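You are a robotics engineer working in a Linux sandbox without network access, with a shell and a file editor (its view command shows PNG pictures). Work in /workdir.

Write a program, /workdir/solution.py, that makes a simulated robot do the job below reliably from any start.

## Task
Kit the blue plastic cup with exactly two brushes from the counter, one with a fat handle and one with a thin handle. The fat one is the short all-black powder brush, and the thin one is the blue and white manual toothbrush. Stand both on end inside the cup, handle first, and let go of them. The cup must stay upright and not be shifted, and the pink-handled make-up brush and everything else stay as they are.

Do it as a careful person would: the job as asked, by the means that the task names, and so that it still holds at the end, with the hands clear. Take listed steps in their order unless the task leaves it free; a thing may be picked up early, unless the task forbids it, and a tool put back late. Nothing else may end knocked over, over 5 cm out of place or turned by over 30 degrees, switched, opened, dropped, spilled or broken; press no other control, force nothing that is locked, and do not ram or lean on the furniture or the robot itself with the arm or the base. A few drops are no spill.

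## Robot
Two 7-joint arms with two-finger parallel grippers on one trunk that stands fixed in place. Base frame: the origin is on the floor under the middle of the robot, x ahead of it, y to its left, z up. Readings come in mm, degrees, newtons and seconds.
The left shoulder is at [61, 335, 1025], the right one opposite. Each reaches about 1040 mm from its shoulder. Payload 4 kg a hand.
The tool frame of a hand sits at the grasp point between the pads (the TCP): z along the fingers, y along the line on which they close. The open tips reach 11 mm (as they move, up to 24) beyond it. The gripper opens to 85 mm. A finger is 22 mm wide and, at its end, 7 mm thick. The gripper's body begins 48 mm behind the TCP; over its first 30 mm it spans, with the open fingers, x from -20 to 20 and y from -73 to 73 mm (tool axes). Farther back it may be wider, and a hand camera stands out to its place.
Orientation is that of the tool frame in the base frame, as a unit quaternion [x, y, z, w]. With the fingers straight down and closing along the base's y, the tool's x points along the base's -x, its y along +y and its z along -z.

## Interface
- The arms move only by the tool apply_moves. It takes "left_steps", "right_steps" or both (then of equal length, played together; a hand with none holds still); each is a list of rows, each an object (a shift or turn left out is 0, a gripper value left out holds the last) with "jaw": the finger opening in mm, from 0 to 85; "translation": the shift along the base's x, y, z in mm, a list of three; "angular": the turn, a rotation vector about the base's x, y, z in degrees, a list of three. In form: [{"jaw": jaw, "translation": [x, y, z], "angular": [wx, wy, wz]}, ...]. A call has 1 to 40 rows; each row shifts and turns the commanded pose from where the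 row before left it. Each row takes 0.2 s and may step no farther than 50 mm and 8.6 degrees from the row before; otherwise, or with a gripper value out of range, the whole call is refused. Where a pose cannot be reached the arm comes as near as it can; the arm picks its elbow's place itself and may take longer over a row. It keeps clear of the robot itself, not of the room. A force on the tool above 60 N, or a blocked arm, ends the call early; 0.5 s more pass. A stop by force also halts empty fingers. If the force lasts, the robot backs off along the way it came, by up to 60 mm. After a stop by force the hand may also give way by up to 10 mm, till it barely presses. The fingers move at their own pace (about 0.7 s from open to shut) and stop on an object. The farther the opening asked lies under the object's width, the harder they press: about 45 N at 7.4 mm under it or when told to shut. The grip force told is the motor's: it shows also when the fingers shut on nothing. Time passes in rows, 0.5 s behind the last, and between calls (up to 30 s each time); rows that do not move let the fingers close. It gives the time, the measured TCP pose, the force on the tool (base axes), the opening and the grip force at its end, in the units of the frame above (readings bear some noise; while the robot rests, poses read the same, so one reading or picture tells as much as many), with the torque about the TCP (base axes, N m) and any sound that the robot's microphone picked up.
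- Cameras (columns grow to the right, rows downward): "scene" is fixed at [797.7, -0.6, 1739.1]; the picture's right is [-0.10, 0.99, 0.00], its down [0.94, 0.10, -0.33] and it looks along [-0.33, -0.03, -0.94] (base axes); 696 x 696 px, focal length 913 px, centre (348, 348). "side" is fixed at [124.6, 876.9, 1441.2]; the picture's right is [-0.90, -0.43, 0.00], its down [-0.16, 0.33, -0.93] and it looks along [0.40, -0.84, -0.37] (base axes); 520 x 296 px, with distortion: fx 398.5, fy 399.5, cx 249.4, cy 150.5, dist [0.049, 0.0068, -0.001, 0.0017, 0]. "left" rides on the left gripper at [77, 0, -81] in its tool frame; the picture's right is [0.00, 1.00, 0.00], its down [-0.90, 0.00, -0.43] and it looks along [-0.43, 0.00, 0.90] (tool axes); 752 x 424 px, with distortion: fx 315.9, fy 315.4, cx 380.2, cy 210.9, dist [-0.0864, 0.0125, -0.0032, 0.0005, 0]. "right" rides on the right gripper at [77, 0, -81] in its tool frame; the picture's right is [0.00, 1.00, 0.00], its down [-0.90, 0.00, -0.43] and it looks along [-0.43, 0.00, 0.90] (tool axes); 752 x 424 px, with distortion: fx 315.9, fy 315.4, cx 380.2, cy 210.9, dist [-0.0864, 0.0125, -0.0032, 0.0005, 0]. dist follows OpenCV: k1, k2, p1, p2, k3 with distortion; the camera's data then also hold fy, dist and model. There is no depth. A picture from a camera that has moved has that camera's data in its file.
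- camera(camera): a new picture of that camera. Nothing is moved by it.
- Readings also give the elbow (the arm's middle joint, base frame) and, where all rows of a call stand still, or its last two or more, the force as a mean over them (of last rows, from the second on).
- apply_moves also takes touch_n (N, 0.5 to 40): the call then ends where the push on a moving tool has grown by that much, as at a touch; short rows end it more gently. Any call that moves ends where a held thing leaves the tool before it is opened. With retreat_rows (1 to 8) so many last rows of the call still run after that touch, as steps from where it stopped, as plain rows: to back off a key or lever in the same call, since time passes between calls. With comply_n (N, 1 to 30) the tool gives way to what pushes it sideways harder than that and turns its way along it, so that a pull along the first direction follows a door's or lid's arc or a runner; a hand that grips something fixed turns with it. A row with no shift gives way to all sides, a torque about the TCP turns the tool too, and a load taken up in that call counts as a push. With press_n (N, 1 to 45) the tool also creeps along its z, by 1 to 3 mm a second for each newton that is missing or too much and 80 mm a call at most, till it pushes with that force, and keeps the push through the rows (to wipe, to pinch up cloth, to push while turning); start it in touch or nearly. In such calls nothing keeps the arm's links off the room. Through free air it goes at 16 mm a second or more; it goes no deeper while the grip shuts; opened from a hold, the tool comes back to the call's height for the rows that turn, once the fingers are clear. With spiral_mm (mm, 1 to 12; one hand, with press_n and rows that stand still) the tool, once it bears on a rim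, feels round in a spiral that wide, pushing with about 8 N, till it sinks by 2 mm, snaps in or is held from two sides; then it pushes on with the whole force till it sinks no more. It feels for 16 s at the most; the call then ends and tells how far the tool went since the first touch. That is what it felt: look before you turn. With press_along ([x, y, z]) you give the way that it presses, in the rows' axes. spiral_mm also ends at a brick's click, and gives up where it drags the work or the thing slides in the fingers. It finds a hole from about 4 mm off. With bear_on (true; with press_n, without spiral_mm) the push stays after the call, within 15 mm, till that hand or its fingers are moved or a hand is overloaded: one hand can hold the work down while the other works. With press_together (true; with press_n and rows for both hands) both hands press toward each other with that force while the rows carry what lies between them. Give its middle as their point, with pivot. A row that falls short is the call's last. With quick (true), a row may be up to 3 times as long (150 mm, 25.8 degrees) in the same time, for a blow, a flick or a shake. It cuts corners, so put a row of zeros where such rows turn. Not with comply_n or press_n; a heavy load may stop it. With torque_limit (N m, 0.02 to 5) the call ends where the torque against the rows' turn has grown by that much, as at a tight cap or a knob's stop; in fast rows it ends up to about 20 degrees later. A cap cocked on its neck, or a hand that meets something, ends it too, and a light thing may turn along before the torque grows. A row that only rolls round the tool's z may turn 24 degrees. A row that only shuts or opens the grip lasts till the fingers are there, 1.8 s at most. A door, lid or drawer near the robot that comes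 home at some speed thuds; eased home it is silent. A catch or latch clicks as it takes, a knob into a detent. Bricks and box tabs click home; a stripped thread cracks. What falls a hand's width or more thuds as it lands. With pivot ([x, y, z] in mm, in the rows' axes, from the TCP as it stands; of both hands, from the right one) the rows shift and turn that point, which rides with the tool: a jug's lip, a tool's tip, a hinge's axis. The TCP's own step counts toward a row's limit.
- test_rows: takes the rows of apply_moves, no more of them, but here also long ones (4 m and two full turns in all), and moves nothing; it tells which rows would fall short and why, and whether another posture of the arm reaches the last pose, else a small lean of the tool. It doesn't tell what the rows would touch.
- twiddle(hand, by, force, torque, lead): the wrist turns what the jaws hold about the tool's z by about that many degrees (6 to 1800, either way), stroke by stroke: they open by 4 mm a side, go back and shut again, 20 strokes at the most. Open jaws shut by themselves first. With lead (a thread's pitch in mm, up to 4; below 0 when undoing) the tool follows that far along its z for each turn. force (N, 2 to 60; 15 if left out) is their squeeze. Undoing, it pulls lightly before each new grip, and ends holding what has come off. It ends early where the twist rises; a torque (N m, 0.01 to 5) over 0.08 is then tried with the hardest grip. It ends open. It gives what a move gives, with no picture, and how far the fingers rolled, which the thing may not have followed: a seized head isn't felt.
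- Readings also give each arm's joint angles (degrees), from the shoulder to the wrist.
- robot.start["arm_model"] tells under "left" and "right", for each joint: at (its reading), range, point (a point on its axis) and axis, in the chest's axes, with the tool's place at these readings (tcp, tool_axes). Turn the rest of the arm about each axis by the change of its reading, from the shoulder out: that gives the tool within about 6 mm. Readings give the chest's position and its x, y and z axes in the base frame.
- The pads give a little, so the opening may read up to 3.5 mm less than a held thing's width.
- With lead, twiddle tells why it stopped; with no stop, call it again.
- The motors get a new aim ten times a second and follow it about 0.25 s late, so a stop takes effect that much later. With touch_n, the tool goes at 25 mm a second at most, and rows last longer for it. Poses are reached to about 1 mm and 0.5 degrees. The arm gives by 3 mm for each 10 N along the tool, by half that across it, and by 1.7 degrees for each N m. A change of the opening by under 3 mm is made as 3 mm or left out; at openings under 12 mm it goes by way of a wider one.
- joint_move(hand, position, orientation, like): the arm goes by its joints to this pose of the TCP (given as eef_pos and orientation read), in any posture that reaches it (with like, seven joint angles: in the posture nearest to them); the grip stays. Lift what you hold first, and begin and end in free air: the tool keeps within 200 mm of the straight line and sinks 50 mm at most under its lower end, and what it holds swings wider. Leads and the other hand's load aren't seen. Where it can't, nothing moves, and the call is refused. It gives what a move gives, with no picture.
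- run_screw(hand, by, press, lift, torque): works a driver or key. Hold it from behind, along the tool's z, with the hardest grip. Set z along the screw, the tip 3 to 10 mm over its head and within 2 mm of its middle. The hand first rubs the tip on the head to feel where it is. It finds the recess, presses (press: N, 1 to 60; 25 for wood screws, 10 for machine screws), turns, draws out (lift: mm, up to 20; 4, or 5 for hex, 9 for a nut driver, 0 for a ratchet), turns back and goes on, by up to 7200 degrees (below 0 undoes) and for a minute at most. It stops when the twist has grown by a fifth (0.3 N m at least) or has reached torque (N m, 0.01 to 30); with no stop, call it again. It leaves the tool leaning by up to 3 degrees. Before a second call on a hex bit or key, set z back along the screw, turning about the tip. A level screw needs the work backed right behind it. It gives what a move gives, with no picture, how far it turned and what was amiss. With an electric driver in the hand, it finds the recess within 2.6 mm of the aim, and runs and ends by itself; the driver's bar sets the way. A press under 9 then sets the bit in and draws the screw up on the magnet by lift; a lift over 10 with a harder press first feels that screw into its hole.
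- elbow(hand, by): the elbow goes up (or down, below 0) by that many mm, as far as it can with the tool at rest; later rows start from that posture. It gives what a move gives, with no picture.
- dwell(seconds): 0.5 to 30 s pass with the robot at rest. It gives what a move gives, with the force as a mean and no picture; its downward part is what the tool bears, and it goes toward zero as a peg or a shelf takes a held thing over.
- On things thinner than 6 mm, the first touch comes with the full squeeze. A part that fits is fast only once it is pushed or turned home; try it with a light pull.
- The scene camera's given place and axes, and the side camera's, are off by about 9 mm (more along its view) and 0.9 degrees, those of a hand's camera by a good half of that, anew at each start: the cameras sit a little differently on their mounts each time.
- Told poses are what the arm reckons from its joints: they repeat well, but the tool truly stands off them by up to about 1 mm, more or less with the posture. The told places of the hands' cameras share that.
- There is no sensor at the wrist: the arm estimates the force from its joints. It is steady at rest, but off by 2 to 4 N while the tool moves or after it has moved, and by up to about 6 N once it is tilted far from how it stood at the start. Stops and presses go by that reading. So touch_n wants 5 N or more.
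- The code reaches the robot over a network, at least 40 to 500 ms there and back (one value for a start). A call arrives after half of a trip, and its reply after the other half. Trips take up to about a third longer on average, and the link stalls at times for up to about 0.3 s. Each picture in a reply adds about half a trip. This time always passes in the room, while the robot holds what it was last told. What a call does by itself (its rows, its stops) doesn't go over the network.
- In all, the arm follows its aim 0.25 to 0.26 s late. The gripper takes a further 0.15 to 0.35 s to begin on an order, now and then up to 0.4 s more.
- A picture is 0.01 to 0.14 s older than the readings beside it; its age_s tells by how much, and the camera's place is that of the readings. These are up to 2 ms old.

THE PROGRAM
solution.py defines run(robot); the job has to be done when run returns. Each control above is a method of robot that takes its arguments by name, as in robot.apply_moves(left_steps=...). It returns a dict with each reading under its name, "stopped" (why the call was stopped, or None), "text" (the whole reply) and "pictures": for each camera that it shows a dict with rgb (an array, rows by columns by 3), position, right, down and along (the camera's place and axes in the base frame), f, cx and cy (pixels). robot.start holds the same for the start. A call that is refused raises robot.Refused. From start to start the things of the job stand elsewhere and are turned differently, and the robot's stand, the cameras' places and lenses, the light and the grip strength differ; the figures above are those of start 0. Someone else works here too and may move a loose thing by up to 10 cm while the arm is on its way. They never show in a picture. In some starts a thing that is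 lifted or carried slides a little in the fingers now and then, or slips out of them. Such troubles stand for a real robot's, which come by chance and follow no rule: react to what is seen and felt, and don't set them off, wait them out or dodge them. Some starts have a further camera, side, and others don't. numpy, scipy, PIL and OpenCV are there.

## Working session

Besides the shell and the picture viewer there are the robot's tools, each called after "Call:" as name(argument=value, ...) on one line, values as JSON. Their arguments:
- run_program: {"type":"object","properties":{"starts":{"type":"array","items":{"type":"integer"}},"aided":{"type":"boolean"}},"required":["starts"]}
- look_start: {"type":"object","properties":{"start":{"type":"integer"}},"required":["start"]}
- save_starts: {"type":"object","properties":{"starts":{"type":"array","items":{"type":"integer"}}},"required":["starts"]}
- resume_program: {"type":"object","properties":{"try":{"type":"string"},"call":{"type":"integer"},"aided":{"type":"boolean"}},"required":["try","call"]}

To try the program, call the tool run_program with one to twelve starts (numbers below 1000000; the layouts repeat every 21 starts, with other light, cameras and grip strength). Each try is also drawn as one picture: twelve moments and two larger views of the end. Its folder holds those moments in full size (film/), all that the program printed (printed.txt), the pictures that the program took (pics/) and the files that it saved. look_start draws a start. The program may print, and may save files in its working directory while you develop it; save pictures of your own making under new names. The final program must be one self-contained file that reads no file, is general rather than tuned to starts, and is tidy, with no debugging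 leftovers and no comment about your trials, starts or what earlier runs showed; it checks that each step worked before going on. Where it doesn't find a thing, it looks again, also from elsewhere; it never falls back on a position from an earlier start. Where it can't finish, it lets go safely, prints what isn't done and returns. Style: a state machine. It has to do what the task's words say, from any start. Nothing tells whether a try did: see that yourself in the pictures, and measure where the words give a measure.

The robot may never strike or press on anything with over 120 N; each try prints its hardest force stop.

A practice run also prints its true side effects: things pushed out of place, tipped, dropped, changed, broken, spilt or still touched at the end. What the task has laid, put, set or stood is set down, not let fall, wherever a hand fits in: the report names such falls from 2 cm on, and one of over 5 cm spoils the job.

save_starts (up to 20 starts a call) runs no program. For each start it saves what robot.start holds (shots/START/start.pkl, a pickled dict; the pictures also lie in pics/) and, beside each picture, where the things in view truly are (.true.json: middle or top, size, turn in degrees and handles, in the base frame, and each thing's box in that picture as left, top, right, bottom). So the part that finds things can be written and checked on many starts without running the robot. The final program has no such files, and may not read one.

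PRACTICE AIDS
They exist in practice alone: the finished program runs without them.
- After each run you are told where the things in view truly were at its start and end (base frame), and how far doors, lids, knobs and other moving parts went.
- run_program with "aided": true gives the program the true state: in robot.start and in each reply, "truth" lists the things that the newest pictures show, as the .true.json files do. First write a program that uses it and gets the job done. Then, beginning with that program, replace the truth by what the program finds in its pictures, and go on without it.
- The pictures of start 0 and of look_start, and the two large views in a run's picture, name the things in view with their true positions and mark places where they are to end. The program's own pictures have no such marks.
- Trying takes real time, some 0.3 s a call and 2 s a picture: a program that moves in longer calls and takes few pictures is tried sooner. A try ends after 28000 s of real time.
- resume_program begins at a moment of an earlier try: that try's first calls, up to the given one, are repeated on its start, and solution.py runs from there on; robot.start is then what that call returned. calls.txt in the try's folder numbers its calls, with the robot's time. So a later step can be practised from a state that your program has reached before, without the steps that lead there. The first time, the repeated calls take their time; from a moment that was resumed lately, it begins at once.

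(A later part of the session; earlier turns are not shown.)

```bash
cd /workdir && cat src/c_vision.py src/d_find.py
```

```text
# ---------------------------------------------------------------- vision

class View:
    """One picture, with its camera's pose and the maps that things are found in."""

    def __init__(self, picture, correction=np.eye(4)):
        axes = np.column_stack([picture['right'], picture['down'], picture['along']])
        self.frame = pose(picture['position'], Rotation.from_matrix(axes).as_matrix()) @ correction
        self.to_camera = np.linalg.inv(self.frame)
        self.focal = np.array([picture['f'], picture.get('fy', picture['f'])])
        self.centre = np.array([picture['cx'], picture['cy']]) - 0.5
        self.lens = np.array(picture.get('dist', np.zeros(5)), float)
        rgb = cv2.GaussianBlur(np.asarray(picture['rgb'], np.float32), (0, 0), 0.7)
        pixels = rgb[::4, ::4].reshape(-1, 3)
        bright = pixels[pixels.sum(1) >= np.percentile(pixels.sum(1), 70)]
        self.rgb = rgb / np.maximum(np.median(bright, 0), 1)
        red, green, blue = cv2.split(self.rgb)
        light = self.rgb.mean(2)
        blueness = (blue - red) / (light + 0.2)
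        self.maps = {
            'dark': 1 - light,
            'cup': blueness,
            'blue': 3 * blueness,
            'black': 1 - np.sqrt(self.rgb.max(2)) - np.clip(blue - red, 0, 0.5),
            'colour': cv2.merge([light, 2 * blueness, 2 * (green - light) / (light + 0.2)]),
        }
        self.clear = np.ones(rgb.shape[:2], np.float32)

    def project(self, points):
        """Where points fall, in pixels from the middle of a picture free of distortion."""
        local = moved(self.to_camera, points)
        return self.focal * local[..., :2] / np.maximum(local[..., 2:], 5.0)

    def distort(self, spots):
        x, y = np.moveaxis(spots / self.focal, -1, 0)
        k1, k2, p1, p2, k3 = self.lens
        r2 = np.minimum(x * x + y * y, 3)
        gain = 1 + r2 * (k1 + r2 * (k2 + r2 * k3))
        bent = [x * gain + 2 * p1 * x * y + p2 * (r2 + 2 * x * x),
                y * gain + 2 * p2 * x * y + p1 * (r2 + 2 * y * y)]
        return np.clip(np.stack(bent, -1) * self.focal + self.centre, -5000, 5000)

    def sample(self, image, spots):
        """The image's values at a 2-D array of projected spots; 0 outside the picture."""
        return cv2.remap(image, self.distort(spots).astype(np.float32), None, cv2.INTER_LINEAR)

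    def ray(self, pixel):
        matrix = np.array([[self.focal[0], 0, self.centre[0]], [0, self.focal[1], self.centre[1]], [0, 0, 1]])
        spot = cv2.undistortPoints(np.array([[pixel]], float), matrix, self.lens).ravel()
        return unit(self.frame[:3, :3] @ np.append(spot, 1))

    def cover(self, parts, frame, margin=0):
        """The mask of what these convex parts cover in the picture, and of margin pixels round it."""
        mask = np.zeros(self.clear.shape, np.uint8)
        for part in parts:
            points = moved(frame, part)
            if moved(self.to_camera, points)[:, 2].max() < 30:
                continue
            hull = cv2.convexHull(self.project(points).astype(np.float32))[:, 0]
            rim = np.linspace(hull, np.roll(hull, -1, 0), 6, endpoint=False, axis=1).reshape(-1, 2)
            cv2.fillPoly(mask, [self.distort(rim).round().astype(np.int32)], 1)
        return cv2.dilate(mask, disc(margin)) > 0

    def without(self, mask):
        """The same view, with the masked pixels not to be trusted."""
        view = copy(self)
        view.clear = self.clear * ~mask
        return view


def disc(radius):
    return cv2.getStructuringElement(cv2.MORPH_ELLIPSE, (2 * radius + 1, 2 * radius + 1))


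def outline(view, parts, frame, spacing=4.0):
    """Points on the silhouette of a set of convex parts, and its outward normals in the picture."""
    rims = []
    for part in parts:
        spots = view.project(moved(frame, part))
        corners = cv2.convexHull(spots.astype(np.float32), returnPoints=False)[:, 0]
        sides = np.roll(spots[corners], -1, 0) - spots[corners]
        lengths = np.linalg.norm(sides, axis=1) + 1e-9
        normals = sides[:, ::-1] * (1, -1) / lengths[:, None]
        ends = np.cumsum(lengths)
        along = np.arange(spacing / 2, ends[-1], max(spacing, ends[-1] / 300))
        side = np.searchsorted(ends, along)
        back = ((ends[side] - along) / lengths[side])[:, None]
        points = part[corners[side]] * back + part[np.roll(corners, -1)[side]] * (1 - back)
        rims.append((points, normals[side], normals, np.sum(normals * spots[corners], 1)))
    points, normals = np.vstack([rim[0] for rim in rims]), np.vstack([rim[1] for rim in rims])
    outside = view.project(moved(frame, points)) + 2 * normals
    free = np.all([(outside @ rim[2].T > rim[3]).any(1) for rim in rims], 0)
    return points[free], normals[free]


def step_between(inside, outside):
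    """How far a map's samples drop from inside to outside; in a map of colours, how far they differ."""
    return inside - outside if inside.ndim == 2 else np.linalg.norm(inside - outside, axis=2)


def find_edges(view, parts, frame, channel, reach):
    """Search across the visible outline for steps in a map.

    Gives the outline's points and normals, how far out each step lies, and which were found.
    """
    points, normals = outline(view, parts, frame)
    spots = view.project(moved(frame, points))
    if len(points):
        seen = view.sample(view.clear, spots[:, None] + np.array([[-2], [2]]) * normals[:, None]).min(1) > 0.99
        points, normals, spots = points[seen], normals[seen], spots[seen]
    if not len(points):
        return points, normals, np.zeros(0), np.zeros(0, bool)
    offsets = np.arange(-reach - 2, reach + 2.1, 0.5)
    lines = spots[:, None] + offsets[:, None] * normals[:, None]
    tangents = normals[:, None, ::-1] * (1, -1)
    values = np.mean([view.sample(view.maps[channel], lines + t * tangents) for t in (-1.5, 0, 1.5)], 0)
    clear = view.sample(view.clear, lines) > 0.99
    steps = step_between(values[:, :-6], values[:, 6:]) * clear[:, :-6] * clear[:, 6:]
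    offsets = offsets[3:-3]
    rows = np.arange(len(points))
    best = 1 + np.argmax((steps * np.exp(-0.5 * (offsets / (reach + 1)) ** 2))[:, 1:-1], 1)
    before, peak, after = (steps[rows, best + k] for k in (-1, 0, 1))
    fine = np.clip(0.5 * (before - after) / np.minimum(before - 2 * peak + after, -1e-6), -1, 1)
    return points, normals, offsets[best] + 0.5 * fine, peak > 0.1


Fit = namedtuple('Fit', 'values frame share count score')


def fit_outline(sightings, place, start, sigma, reaches, prior=None):
    """Fit the pose place(values) so that the parts' outlines lie on edges in the pictures.

    sightings(pose) lists what to match, as (view, parts, map). The values are held to prior
    (else to start) within sigma. The result tells how many of the visible outline points,
    and what share of them, fit well.
    """
    values, sigma = np.array(start, float), np.array(sigma, float)
    prior = values.copy() if prior is None else prior
    for reach in reaches:
        frame = place(values)
        nearby = [place(values + 0.01 * step) for step in np.eye(len(values))]
        slopes, misses, visible = [], [], 0
        for view, parts, channel in sightings(frame):
            points, normals, offsets, found = find_edges(view, parts, frame, channel, reach)
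            points, normals, visible = points[found], normals[found], visible + len(found)
            spots = view.project(moved(frame, points))
            slopes.append(np.column_stack(
                [np.sum((view.project(moved(f, points)) - spots) * normals, 1) / 0.01 for f in nearby]))
            misses.append(offsets[found])
        slopes, misses = np.vstack(slopes), np.concatenate(misses)
        change = np.zeros(len(values))
        for scale in (reach, reach / 2, reach / 4, reach / 4):
            weights = 0.3 / (1 + ((misses - slopes @ change) / scale) ** 2) ** 2
            change = np.linalg.solve(slopes.T @ (slopes * weights[:, None]) + np.diag(sigma ** -2),
                                     slopes.T @ (weights * misses) + (prior - values) / sigma ** 2)
        values += change
    count = int(np.sum(np.abs(misses - slopes @ change) < 1.5))
    share = count / max(visible, 1)
    return Fit(values, place(values), share, count, share * count)


def best_fit(sightings, place, starts, sigma, reaches, prior=None):
    fits = [fit_outline(sightings, place, start, sigma, reaches, prior) for start in starts]
    return max(fits, key=lambda fit: fit.score)


# ---------------------------------------------------------------- finding things

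CELL = 2.0    # of the grid on which the space before the robot is seen from above
GRID = np.stack(np.meshgrid(np.arange(440, 1120, CELL), np.arange(-660, 660, CELL), indexing='ij'), -1)


def mount_correction(shots):
    """How a hand's camera sits off its told place, from (picture, finger gap) pairs; or None."""
    sightings = []
    for picture, gap in shots:
        view = View(picture)
        view.to_camera = np.eye(4)
        sightings.append((view, finger_parts(gap)[:10], 'dark'))
    tool = np.linalg.inv(CAMERA_IN_TOOL)
    starts = [(x, y, z, 0, 0, 0) for x, y, z in product((-4, 4), (-4, 4), (-10, 0, 10))]
    fit = best_fit(lambda _: sightings, lambda v: pose(v[:3], turn(v[3:])) @ tool, starts,
                   (3.5, 3.5, 7, 0.3, 0.3, 0.3), (20, 12, 8, 5, 3, 2, 2), np.zeros(6))
    return np.linalg.inv(fit.frame @ CAMERA_IN_TOOL) if fit.share > 0.5 else None


def find_cup(views, counter=None):
    """The middle of the upright cup's base, or None. Its height is measured unless given."""
    starts = []
    for view in views:
        mask = cv2.morphologyEx(np.uint8(view.maps['cup'] * view.clear > 0.3), cv2.MORPH_OPEN, disc(3))
        _, _, stats, middles = cv2.connectedComponentsWithStats(mask)
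        for area, middle in sorted(zip(stats[1:, 4], map(tuple, middles[1:])))[-2:]:
            origin, ray = view.frame[:3, 3], view.ray(middle)
            if area < 800 or ray[2] > -0.1:
                continue
            if counter is None:
                seen = view.cover(CUP_PARTS, pose(origin + 300 * ray - UP * CUP_HEIGHT / 2)).sum()
                ranges = 300 * np.sqrt(seen / area) * np.array([1, 0.9, 0.8])
                starts += [origin + r * ray - UP * CUP_HEIGHT / 2 for r in ranges]
            else:
                base = origin + ray * (counter + CUP_HEIGHT / 2 - origin[2]) / ray[2] - UP * CUP_HEIGHT / 2
                starts += [base + shift for shift in ([0, 0, 0], *(20 * heading(a) for a in range(0, 360, 90)))]
    if not starts:
        return None
    fit = best_fit(lambda _: [(view, CUP_PARTS, 'cup') for view in views], pose, starts,
                   (30, 30, 30 if counter is None else 0.5), (24, 12, 6, 3, 3))
    return fit.values if fit.share > 0.5 and fit.count > 30 else None


def from_above(view, image, height):
    """An image laid out on the grid at this height, and where on the grid it can be trusted."""
    spots = view.project(np.dstack([GRID, np.full(GRID.shape[:2], height)]))
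    return view.sample(image, spots), view.sample(view.clear, spots) > 0.99


def lying_template(brush, azimuth):
    """A filter that gives the contrast between a lying brush's area and its surroundings."""
    half = int(brush.length / 2 / CELL) + 6
    x, y = np.mgrid[-half:half + 1, -half:half + 1] * CELL
    cos, sin, _ = heading(azimuth)
    station, across = x * cos + y * sin + brush.length / 2, np.abs(y * cos - x * sin)
    off = np.maximum(across - brush.radius(station), np.abs(station - brush.length / 2) - brush.length / 2)
    inside, around = off <= 0, (off > 3) & (off < 10)
    return np.float32(inside / inside.sum() - around / around.sum())


def colour_levels(views, brush, frame):
    """How strongly a lying brush's handle, and the most marked part of its head, show in its map."""
    handle = moved(frame, brush.spine[brush.spine[:, 2] < 0.6 * brush.length])
    head = moved(frame, block(*[np.linspace(-12, 12, 13)] * 3) + UP * (brush.length - 13))
    levels = [[np.percentile(view.sample(view.maps[brush.lying_map] * view.clear, view.project(points[None])), share)
               for points, share in ((handle, 60), (head, 97))] for view in views]
    return np.max(levels, 0)


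def brush_sightings(views, brush, channel):
    """What to match of a brush in a given pose: its outline, and those marks that face a camera."""
    def sightings(frame):
        for view in views:
            yield view, brush.parts, channel
            facing = unit(view.frame[:3, 3] - moved(frame, UP * brush.length / 2)) @ frame[:3, :3]
            for mark_map, axis, corners in brush.marks:
                if abs(facing[axis]) > 0.4:
                    yield view, [corners * np.where(np.arange(3) == axis, np.sign(facing), 1)], mark_map
    return sightings


def find_lying(views, brush, counter):
    """The pose of the brush where it lies on the counter, or None."""
    layers = [from_above(view, view.maps[brush.lying_map], counter + np.mean(brush.rest)) for view in views]
    seen = np.sum([trusted for _, trusted in layers], 0)
    plan = np.float32(np.sum([image * trusted for image, trusted in layers], 0) / np.maximum(seen, 1))
    ridges = cv2.morphologyEx(cv2.GaussianBlur(np.clip(plan, -0.1, 0.7), (0, 0), 0.7), cv2.MORPH_TOPHAT, disc(12))
    azimuths = np.arange(0, 360, 5)
    scores = np.array([cv2.filter2D(ridges, -1, lying_template(brush, a)) for a in azimuths])
    best = scores.max(0)
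    peaks = np.argwhere((best == cv2.dilate(best, disc(15))) & (best > 0.06))
    fits = []
    for i, j in sorted(peaks, key=lambda peak: -best[tuple(peak)])[:4]:
        for azimuth in azimuths[scores[:, i, j].argmax()] + np.array([0, 180]):
            starts = [(*(GRID[i, j] + slide * heading(azimuth)[:2]), azimuth, counter, roll)
                      for slide in (-14, -7, 0, 7, 14) for roll in brush.rolls]
            fit = best_fit(brush_sightings(views, brush, brush.lying_map), lambda v: brush.lying(v[:2], *v[2:]),
                           starts, (10, 10, 5, 0.5, 1), (8, 6, 4, 3))
            if fit.share > 0.5 and fit.count > 35 and np.all(colour_levels(views, brush, fit.frame) > brush.levels):
                fits.append((fit.share * best[i, j], fit.frame))
    return max(fits, key=lambda entry: entry[0])[1] if fits else None


def lies_at(view, brush, lying):
    """Whether the brush still lies in this pose."""
    fit = fit_outline(brush_sightings([view], brush, brush.lying_map), lambda v: shifted(lying, v), (0, 0, 0),
                      (3, 3, 1), (10, 6, 5))
    return fit.share > 0.4 and np.linalg.norm(fit.values) < 5


def find_held(views, brush, tool, held):
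    """The brush's pose in the tool frame: held, slightly mended, unless another fits clearly better; or None."""
    pivot = moved(held, UP * (held[:3, 2] @ (UP * 15 - held[:3, 3])))

    def place(values):
        frame = turned(held @ pose(UP * values[3], turn(UP * values[7])), pivot, values[:3])
        return tool @ shifted(frame, values[4:7])

    sightings = brush_sightings(views, brush, brush.raised_map)
    same = fit_outline(sightings, place, np.zeros(8), (1, 1, 1, 1.5, 1, 0.7, 1, 3), (4, 3, 2, 2))
    starts = [(0, angle, 0, slide, 0, 0, 0, roll)
              for angle in range(-48, 49, 6) for slide in (-9, 0, 9) for roll in brush.rolls]
    slid = best_fit(sightings, place, starts, (1.5, 6, 1.5, 6, 2, 0.7, 2, 3), (7, 5, 3, 2))
    fit = slid if slid.score > same.score + 8 else same
    return np.linalg.inv(tool) @ fit.frame if fit.share > 0.5 and fit.count > 25 else None


def ridge_contrast(view, brush, frames):
    """How much the brush's axis, in each of these poses, differs in the view from what lies on both its sides."""
    spines = spread(frames, brush.spine)
    aside = unit(np.cross(frames[:, None, :3, 2], spines - view.frame[:3, 3])) * (brush.radii[:, None] + 2)
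    spots = [view.project(spines + side * aside) for side in (0, -1, 1)]
    middle, *sides = [view.sample(view.maps[brush.raised_map], each) for each in spots]
    steps = np.min([step_between(middle, side) for side in sides], 0)
    return np.sum(np.clip(steps, 0, 0.3) * view.sample(view.clear, spots[0]), 1)


def find_standing(views, brush, cup, expected):
    """The brush's pose in the cup: on its expected foot, unless another fits clearly better; or None."""
    def place(values):
        foot = cup + (values[0], values[1], CUP_FLOOR + values[4])
        swing = turn_between(expected[:3, 2], unit(cup + (values[2], values[3], CUP_HEIGHT) - foot))
        return pose(foot, turn(swing) @ expected[:3, :3] @ turn(UP * values[5]))

    def search(feet):
        leans = [(*foot, *rim) for foot in feet for rim in rims]
        frames = np.array([place((*lean, 0, 0)) for lean in leans])
        likely = np.argsort(-sum(ridge_contrast(view, brush, frames) for view in views))[:60:4]
        starts = [(*leans[k], 0, roll) for k in likely for roll in brush.rolls]
        return best_fit(brush_sightings(views, brush, brush.raised_map), place, starts,
                        (3, 3, 10, 10, 1.5, 20), (8, 5, 4, 3))

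    rims = lattice(CUP_RIM_RADIUS - CUP_WALL, 3)
    same = search([(expected[:3, 3] - cup)[:2]])
    slid = search(lattice(CUP_BASE_RADIUS - CUP_WALL - 2, 7))
    fit = slid if slid.score > 1.5 * same.score else same
    inside = np.hypot(*fit.values[:2]) < CUP_BASE_RADIUS and np.hypot(*fit.values[2:4]) < CUP_RIM_RADIUS
    return fit.frame if inside and fit.share > brush.shown and fit.count > 20 else None
```

```bash
cd /workdir && cat src/e_scene.py src/f_plan.py
```

```text
# ---------------------------------------------------------------- the scene

CLUTTER_HEIGHT = 45.0


def grid_distances(mask):
    return np.minimum(cv2.distanceTransform(np.uint8(~mask), cv2.DIST_L2, 5), 1000) * CELL


def on_grid(image, points):
    cells = np.rint((points[..., :2] - GRID[0, 0]) / CELL).astype(int)
    return image[np.clip(cells[..., 0], 0, image.shape[0] - 1), np.clip(cells[..., 1], 0, image.shape[1] - 1)]


def rod_room(points, brush, frame):
    """Distances from points to the surface of a brush."""
    offsets = points - frame[:3, 3]
    station = np.clip(offsets @ frame[:3, 2], 0, brush.length)
    return np.linalg.norm(offsets - station[..., None] * frame[:3, 2], axis=-1) - brush.radius(station)


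class Scene:
    """The counter and what is on it, as last seen."""

    def __init__(self):
        self.heights = []         # measures of the height of its top
        self.counter = None       # the height that is gone by
        self.cup = None           # middle of the cup's base
        self.standing = {}        # poses of the brushes that stand in the cup
        self.top = np.zeros(GRID.shape[:2], bool)
        self.taken = np.zeros(GRID.shape[:2], bool)
        self.to_edge = self.to_clutter = None

    def note_height(self, height):
        self.heights.append(height)
        self.counter = np.median(self.heights)

    def move_cup(self, cup):
        self.standing = {brush: shifted(frame, cup - self.cup) for brush, frame in self.standing.items()}
        self.cup = cup

    def map_top(self, views):
        """Take the counter's extent from the largest group of bright patches in the views."""
        layers = [from_above(view, view.maps['dark'], self.counter) for view in views]
        bright = np.any([trusted & (dark < 0.18) for dark, trusted in layers], 0)
        patches = cv2.morphologyEx(np.uint8(bright), cv2.MORPH_OPEN, disc(5))
        _, labels, stats, _ = cv2.connectedComponentsWithStats(cv2.dilate(patches, disc(15)))
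        hull = cv2.convexHull(cv2.findNonZero(patches * (labels == 1 + stats[1:, 4].argmax())))
        self.top = cv2.fillConvexPoly(np.zeros_like(patches), hull, 1) > 0
        self.to_edge = grid_distances(~self.top)

    def map_clutter(self, views, brush, lying):
        """Mark what lies on the counter besides this brush, wherever the views show it."""
        bare, seen = np.zeros((2, *self.top.shape), bool)
        for view in views:
            view = view.without(view.cover(brush.parts, lying, 8))
            colour, trusted = from_above(view, view.maps['colour'], self.counter + 10)
            bare |= trusted & (colour[..., 0] > 0.4) & (np.linalg.norm(colour[..., 1:], axis=2) < 0.2)
            seen |= trusted
        cells = np.dstack([GRID, np.full(self.top.shape, self.counter + 10)])
        taken = np.where(seen, ~bare, self.taken) & self.top & (rod_room(cells, brush, lying) > 12)
        self.taken = cv2.morphologyEx(np.uint8(taken), cv2.MORPH_OPEN, np.ones((2, 2))) > 0
        self.to_clutter = grid_distances(self.taken)

    def summit(self):
        """The height of the cup's rim, or of what stands out of it."""
        tips = [moved(frame, UP * brush.length)[2] + 3 for brush, frame in self.standing.items()]
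        return max([self.counter + CUP_HEIGHT, *tips])

    def cup_room(self, points):
        """Distances from points to the cup's wall and to the brushes that stand in it."""
        offsets = points - self.cup.astype(np.float32)
        height = np.clip(offsets[..., 2], 0, CUP_HEIGHT - CUP_WALL / 2)
        wall = CUP_BASE_RADIUS - CUP_WALL / 2 + (CUP_RIM_RADIUS - CUP_BASE_RADIUS) * height / CUP_HEIGHT
        room = np.hypot(np.hypot(offsets[..., 0], offsets[..., 1]) - wall, offsets[..., 2] - height) - CUP_WALL / 2
        for brush, frame in self.standing.items():
            room = np.minimum(room, rod_room(points, brush, frame))
        return room

    def room(self, points):
        """Distances from points to everything on the counter."""
        over = np.maximum(points[..., 2] - self.counter - CLUTTER_HEIGHT, 0)
        return np.minimum(np.hypot(on_grid(self.to_clutter, points), over), self.cup_room(points))


# ---------------------------------------------------------------- planning

SIDES = {'left': 1, 'right': -1}
WRIST_SETBACK, ARM_REACH, WRIST_BEND = 310.0, 718.0, 112.0
SKIM = 1.0            # how near the finger tips come to the counter
WORST_INSERTION = 10.0
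LEAST_ROOM = 4.0      # the least distance between the hand and things on the counter

Grasp = namedtuple('Grasp', 'hand backward station dip skew')
Grip = namedtuple('Grip', 'tool held opening')
Insertion = namedtuple('Insertion', 'cost azimuth values tools')


def other(hand):
    return 'right' if hand == 'left' else 'left'


def arm_vector(hand, tool):
    """From the shoulder to the wrist."""
    return tool[..., :3, 3] - WRIST_SETBACK * tool[..., :3, 2] - (61, 335 * SIDES[hand], 1025)


def in_reach(hand, tool):
    arm = arm_vector(hand, tool)
    return 300 < np.linalg.norm(arm) <= ARM_REACH and unit(arm) @ tool[:3, 2] > np.cos(np.radians(WRIST_BEND))


def drawn_in(hand, tool):
    """The pose, drawn level towards the shoulder as far as the arm's length demands."""
    arm = arm_vector(hand, tool)
    excess = np.hypot(*arm[:2]) - np.sqrt(max((ARM_REACH + 4) ** 2 - arm[2] ** 2, 0))
    return shifted(tool, -max(excess, 0) * unit(arm * (1, 1, 0)))


def lowest_point(tool, gap):
    return moved(tool, np.vstack(pad_corners(gap)))[:, 2].min()


def holding(held, foot, direction, towards):
    """Tool poses that put a held brush at foot and along direction, the fingers leaning towards."""
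    def axes(main, second):
        side = unit(np.cross(main, second))
        return np.stack([main, side, np.cross(main, side)], -1)

    rotation = axes(direction, towards) @ axes(held[:3, 2], UP).T
    return pose(foot - rotation @ held[:3, 3], rotation)


def grip_of(grasp, brush, lying, counter):
    """The tool's pose for a grasp, and the brush's pose in it once the jaws have turned it into line."""
    along = unit(lying[:3, 2] * (1, 1, 0))
    rotation = pointing(azimuth_of(along if grasp.backward else -along), grasp.dip)
    pad = block(np.linspace(-11, 11, 23), [0], tip_reach(brush.widths[0]) - np.arange(38)) @ rotation.T
    height = counter + SKIM - pad[:, 2].min()
    end = moved(lying, UP * grasp.station)
    contact = pad[pad[:, 2] + height <= end[2]] @ along
    tool = pose((end - along * contact.max()) * (1, 1, 0) + UP * height, rotation)
    opening = brush.opening + np.ptp(contact) * np.tan(np.radians(abs(grasp.skew)))
    skewed = turned(tool, end - along * np.ptp(contact) / 2, UP * grasp.skew)
    return Grip(skewed, np.linalg.inv(tool) @ lying, round(opening))


def hand_room(scene, hand, tool, opening):
    """How near the hand comes to anything on its way down to this pose."""
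    way = [drawn_in(hand, shifted(tool, UP * lift)) for lift in (0, 25, 50, 85, 130)]
    return scene.room(spread(way, hand_points(opening))).min()


def grip_room(scene, hand, grip, brush, lying):
    """As hand_room, but 0 out of reach or where the jaws would swing the brush into something."""
    if not in_reach(hand, grip.tool):
        return 0
    swing = np.linspace(lying, grip.tool @ grip.held, 4)
    rooms = (scene.room(spread(swing, brush.spine)) - brush.radii).min(1)
    if rooms.min() < min(rooms[0], 5) - 1:
        return 0
    return hand_room(scene, hand, grip.tool, grip.opening)


def rank_grasps(scene, brush, lying):
    """(cost, grasp, grip) of each grasp that has room, the best first."""
    ranked = []
    dips = (brush.dip, 35, 56, 64, 76, 90)
    skews = (0, -10, 10, -20, 20, -32, 32)
    for grasp in map(Grasp._make, product(SIDES, (False, True), brush.stations, dips, skews)):
        grip = grip_of(grasp, brush, lying, scene.counter)
        room = grip_room(scene, grasp.hand, grip, brush, lying)
        if room >= LEAST_ROOM:
            cost = (0.12 * abs(grasp.station - brush.stations[0]) + 0.1 * abs(grasp.dip - brush.dip)
                    + 0.15 * abs(grasp.skew) + 0.6 * max(12 - room, 0)
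                    + 0.004 * abs(grip.tool[1, 3] - 335 * SIDES[grasp.hand]))
            ranked.append((cost, grasp, grip))
    return sorted(ranked, key=lambda entry: entry[0])


def insertions(scene, hand, brush, held, azimuth, values):
    """Costs and tool poses, from the top down, of ways to lower a held brush into the cup.

    A row of values is: the foot's last place ahead of and beside the cup's middle, its last
    height over the floor, the brush's last lean ahead and sideways, and how much farther
    back it leans at the top, which shortens the reach.
    """
    level = np.array([heading(azimuth), heading(azimuth + 90)])
    foot = scene.cup + values[:, :2] @ level + (CUP_FLOOR + values[:, 2:3]) * UP
    shares = np.array([1, 0.8, 0.6, 0.4, 0.24, 0.12, 0])[:, None, None]
    axes = unit(UP + np.tan(np.radians(values[:, 3:5] - shares * values[:, 5:] * (1, 0))) @ level)
    feet = foot + shares * axes[-1] * (scene.summit() + 18 - foot[:, 2:]) / axes[-1, :, 2:]
    tools = holding(held, feet, axes, level[0])

    spines = feet[:, :, None] + axes[:, :, None] * brush.spine[:, 2:]
    room = (scene.cup_room(spines) - np.maximum.accumulate(brush.radii)).min((0, 2))
    points = hand_points(brush.release)
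    fingers, body = points[points[:, 2] > -62], spread(tools[-1], points[points[:, 2] <= -62][::3])
    for tool in (*tools[-3:], shifted(tools[-1], -20 * tools[-1, :, :3, 2])):
        room = np.minimum(room, scene.cup_room(spread(tool, fingers)).min(1))
    room = np.minimum(room, np.minimum(scene.room(body), body[..., 2] - scene.counter).min(1) - 4)
    stretch = np.linalg.norm(arm_vector(hand, tools), axis=2).max(0) - ARM_REACH
    cost = (np.maximum(6.5 - room, 0) + 4 * np.maximum(2.5 - room, 0) + np.maximum(stretch + 4, 0)
            + np.abs(values - (0, 0, 2, brush.lean, 0, 0)) @ (0, 0, 0.3, 0.1, 0.02, 0.04))
    return cost, tools


def insertion_at(scene, hand, brush, held, azimuth, values):
    cost, tools = insertions(scene, hand, brush, held, azimuth, values[None])
    return Insertion(cost[0], azimuth, values, list(tools[:, 0]))


def best_insertion(scene, hand, brush, held, azimuth):
    """The cheapest insertion with the fingers pointing towards azimuth, by a narrowing search."""
    random = np.random.default_rng(0)
    low, high = np.array([-17, -17, 2, -20, -16, 0]), np.array([17, 17, 14, 20, 16, 30])
    values = random.uniform(low, high, (400, 6))
    for scatter in (0.2, 0.14, 0.1, 0.07, 0.05, 0.035, 0.02, 0):
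        best = values[np.argsort(insertions(scene, hand, brush, held, azimuth, values)[0])[:6]]
        tries = np.repeat(best, 12, 0) + scatter * (high - low) * random.normal(size=(72, 6))
        values = np.vstack([best, np.clip(tries, low, high)])
    return insertion_at(scene, hand, brush, held, azimuth, values[0])


def rank_insertions(scene, hand, brush, held, swings=(-18, 18, -35, 35, 0, -55)):
    """Usable insertions from several sides, the best first."""
    outward = azimuth_of(scene.cup - (61, 335 * SIDES[hand], 0))
    found = [(best_insertion(scene, hand, brush, held, outward + SIDES[hand] * swing), 0.15 * k)
             for k, swing in enumerate(swings)]
    return [way for way, _ in sorted(found, key=lambda entry: entry[0].cost + entry[1]) if way.cost < WORST_INSERTION]


def direct_grasps(scene, brush, grasps):
    """Those of the ranked grasps that lead straight into the cup, the best first."""
    costs, found = {}, []
    for cost, grasp, grip in grasps:
        if found and cost > min(entry[0] for entry in found):
            break
        if not grasp.backward:
            kind = grasp._replace(skew=0)
            if kind not in costs:
                ways = rank_insertions(scene, grasp.hand, brush, grip.held, (-18, 18))
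                costs[kind] = ways[0].cost if ways else None
            if costs[kind] is not None:
                found.append((cost + costs[kind], grasp, grip))
    return sorted(found, key=lambda entry: entry[0])


def free_places(scene, brush, near):
    """Poses in which the brush would lie on bare counter, the nearest to the pose near first."""
    middle = moved(near, UP * brush.length / 2)[:2]
    spots = GRID[::12, ::12][scene.to_edge[::12, ::12] > 40]
    places = np.array([brush.lying(spot, azimuth, scene.counter) for spot in spots if distance(spot, middle) < 350
                       for azimuth in range(0, 360, 30)])
    spines = spread(places, brush.spine)
    free = (scene.room(spines).min(1) > 35) & (on_grid(scene.to_edge, spines).min(1) > 30)
    return places[free][np.argsort(np.linalg.norm(spines - moved(near, brush.spine), axis=2).mean(1)[free])]


def handy_places(scene, brush, near):
    """Those free places from which a plain grasp leads straight into the cup."""
    plain = [Grasp(hand, False, brush.stations[0], brush.dip, 0) for hand in SIDES]
    plain = [grasp for grasp in plain if rank_insertions(
        scene, grasp.hand, brush, grip_of(grasp, brush, near, scene.counter).held, (-18, 18))]
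    for place in free_places(scene, brush, near):
        grips = [(grasp.hand, grip_of(grasp, brush, place, scene.counter)) for grasp in plain]
        if any(in_reach(hand, shifted(grip.tool, (20, 0, 0))) and grip_room(scene, hand, grip, brush, place) > 12
               for hand, grip in grips):
            yield place


def layings(scene, hand, brush, held, places):
    """Tool poses, in reach and with room, that lay the held brush in one of these places."""
    for place in places:
        tool = holding(held, place[:3, 3], place[:3, 2], -UP)
        sunk = scene.counter + SKIM - lowest_point(tool, brush.widths[0])
        tool = shifted(tool, UP * max(sunk, 0))
        if in_reach(hand, tool) and hand_room(scene, hand, tool, brush.opening) > 10:
            yield tool


def camera_at(position, azimuth, dip):
    rotation = pointing(azimuth, dip)
    return pose(position - rotation @ CAMERA_IN_TOOL[:3, 3], rotation)


def side_views(scene, hand, azimuth):
    """Poses from which this hand sees the cup from beside the other one, which points to azimuth."""
    for back, swing in product((230, 280, 340), (75, 62, 90, 105, 50)):
        look = azimuth - SIDES[hand] * swing
        tool = camera_at(scene.cup - back * heading(look) + 340 * UP, look, 18)
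        if in_reach(hand, tool):
            yield tool


def top_view(scene, hand):
    """The pose from which this hand looks down into the cup."""
    outward = azimuth_of(scene.cup - (61, 335 * SIDES[hand], 0))
    return drawn_in(hand, camera_at(scene.cup - 15 * heading(outward) + 335 * UP, outward, 45))
```

```bash
cd /workdir && cat src/g_rig.py
```

```text
# ---------------------------------------------------------------- the arms

CRUISE_HEIGHT = 220.0     # of the TCP over the counter
EASY_WRIST = 145.0        # an angle of the last joint that is well short of its stop
TOUCH_FORCE = 7.0
MOST_ROWS = 40


class Setback(Exception):
    """A move could not be made, or was cut short."""


def swing_and_roll(start, goal):
    """The turn that brings one pose's z onto the other's, and the roll about z that is left."""
    swing = turn_between(start[:3, 2], goal[:3, 2])
    rest = (turn(swing) @ start[:3, :3]).T @ goal[:3, :3]
    return swing, np.degrees(np.arctan2(rest[1, 0], rest[0, 0]))


def line(start, goal, step, more_roll=0):
    """Poses a row apart on the straight way to goal."""
    swing, roll = swing_and_roll(start, goal)
    roll += more_roll
    shift = goal[:3, 3] - start[:3, 3]
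    count = int(max(np.linalg.norm(shift) / step, np.hypot(np.linalg.norm(swing), roll) / min(8, step / 3))) + 1
    return [pose(start[:3, 3] + share * shift, turn(share * swing) @ start[:3, :3] @ turn(UP * share * roll))
            for share in np.arange(1, count + 1) / count]


def through(start, goals, step):
    return [frame for a, b in zip([start, *goals], goals) for frame in line(a, b, step)]


def rows_of(start, path):
    return [{'translation': (b[:3, 3] - a[:3, 3]).tolist(),
             'angular': Rotation.from_matrix(b[:3, :3] @ a[:3, :3].T).as_rotvec(degrees=True).tolist()}
            for a, b in zip([start, *path], path)]


class Rig:
    """Both arms and their cameras, by the hand's name."""

    def __init__(self, robot):
        self.robot = robot
        self.readings = robot.start
        self.corrections = {}

    def tool(self, hand):
        rotation = Rotation.from_quat(self.readings[f'{hand}_orientation']).as_matrix()
        return pose(self.readings[f'{hand}_eef_pos'], rotation)

    def gap(self, hand):
        return self.readings[f'{hand}_finger_gap']

    def play(self, hand, rows, **options):
        """Run the rows, and tell why they were stopped, if they were."""
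        for first in range(0, len(rows), MOST_ROWS):
            self.readings = self.robot.apply_moves(**{f'{hand}_steps': rows[first:first + MOST_ROWS]}, **options)
            if self.readings['stopped']:
                return self.readings['stopped']
        return None

    def set_jaw(self, hand, gap):
        if abs(self.gap(hand) - gap) > 1:
            self.play(hand, [{'jaw': float(gap)}])

    def follow(self, hand, path, slack=10):
        stopped = self.play(hand, rows_of(self.tool(hand), path) + [{}])
        if stopped or distance(self.tool(hand)[:3, 3], path[-1][:3, 3]) > slack:
            raise Setback(stopped or f'the {hand} hand fell short')

    def move(self, hand, *goals, step=25, slack=10):
        self.follow(hand, through(self.tool(hand), goals, step), slack)

    def feel(self, hand, *goals):
        """Move slowly through the goals, and tell whether a touch ended the move."""
        start = self.tool(hand)
        return bool(self.play(hand, rows_of(start, through(start, goals, 6)), touch_n=TOUCH_FORCE))

    def can_follow(self, hand, path, then=()):
        """Whether the arm can go along the path, and then on to each of some further poses."""
        sparse = path[::-int(np.ceil(len(path) / (MOST_ROWS - len(then))))][::-1]
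        reply = self.robot.test_rows(**{f'{hand}_steps': rows_of(self.tool(hand), [*sparse, *then])})
        return 'every row is in reach' in reply['text']

    def risen(self, hand, height):
        """The hand's pose raised to height and rolled clear of the wrist's stop, and the wrist's angle there."""
        start, wound = self.tool(hand), SIDES[hand] * self.readings[f'{hand}_joint angles'][6]
        rise = max(height - start[2, 3], 0)
        roll = np.clip(np.clip(wound, -EASY_WRIST, EASY_WRIST) - wound, -rise / 2, rise / 2)
        return rolled(shifted(start, UP * rise), roll), wound + roll

    def route(self, hand, goal, cruise, then=(), step=40):
        """A way up to the cruise height, across and down to goal; None if the arm can't go it and then on."""
        height = max(cruise, goal[2, 3])
        up, wound = self.risen(hand, height)
        over = shifted(goal, UP * (height - goal[2, 3]))
        roll = swing_and_roll(up, goal)[1]
        for more in sorted((0, -360 * np.sign(roll)), key=lambda k: abs(wound + roll + k) + 0.3 * abs(roll + k)):
            path = line(self.tool(hand), up, step) + line(up, over, step, more) + line(over, goal, step)
            path = [drawn_in(hand, frame) for frame in path]
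            if self.can_follow(hand, path, then):
                return path
        return None

    def jump(self, hand, goal, cruise):
        """Rise, then go to goal by the joints, in whatever posture reaches it."""
        self.move(hand, drawn_in(hand, self.risen(hand, cruise + 90)[0]), slack=30)
        self.readings = self.robot.joint_move(hand=hand, position=goal[:3, 3].tolist(),
                                              orientation=Rotation.from_matrix(goal[:3, :3]).as_quat().tolist())

    def picture(self, hand):
        return self.robot.camera(camera=hand)['pictures'][hand]

    def calibrate(self, hand):
        """Find how the hand's camera sits on its mount, by where the fingers show in it."""
        shots = []
        for gap in (25, 85):
            self.set_jaw(hand, gap)
            shots.append((self.picture(hand), self.gap(hand)))
        correction = mount_correction(shots)
        if correction is not None:
            self.corrections[hand] = correction

    def view(self, hand):
        """A new view from the hand's camera, with both hands masked out."""
        view = View(self.picture(hand), self.corrections[hand])
        mask = view.cover(HAND_PARTS, self.tool(other(hand)), 3) | view.cover([PALM], self.tool(hand), 6)
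        for each in SIDES:
            mask |= view.cover(finger_parts(self.gap(each)), self.tool(each), 3)
        return view.without(mask)
```

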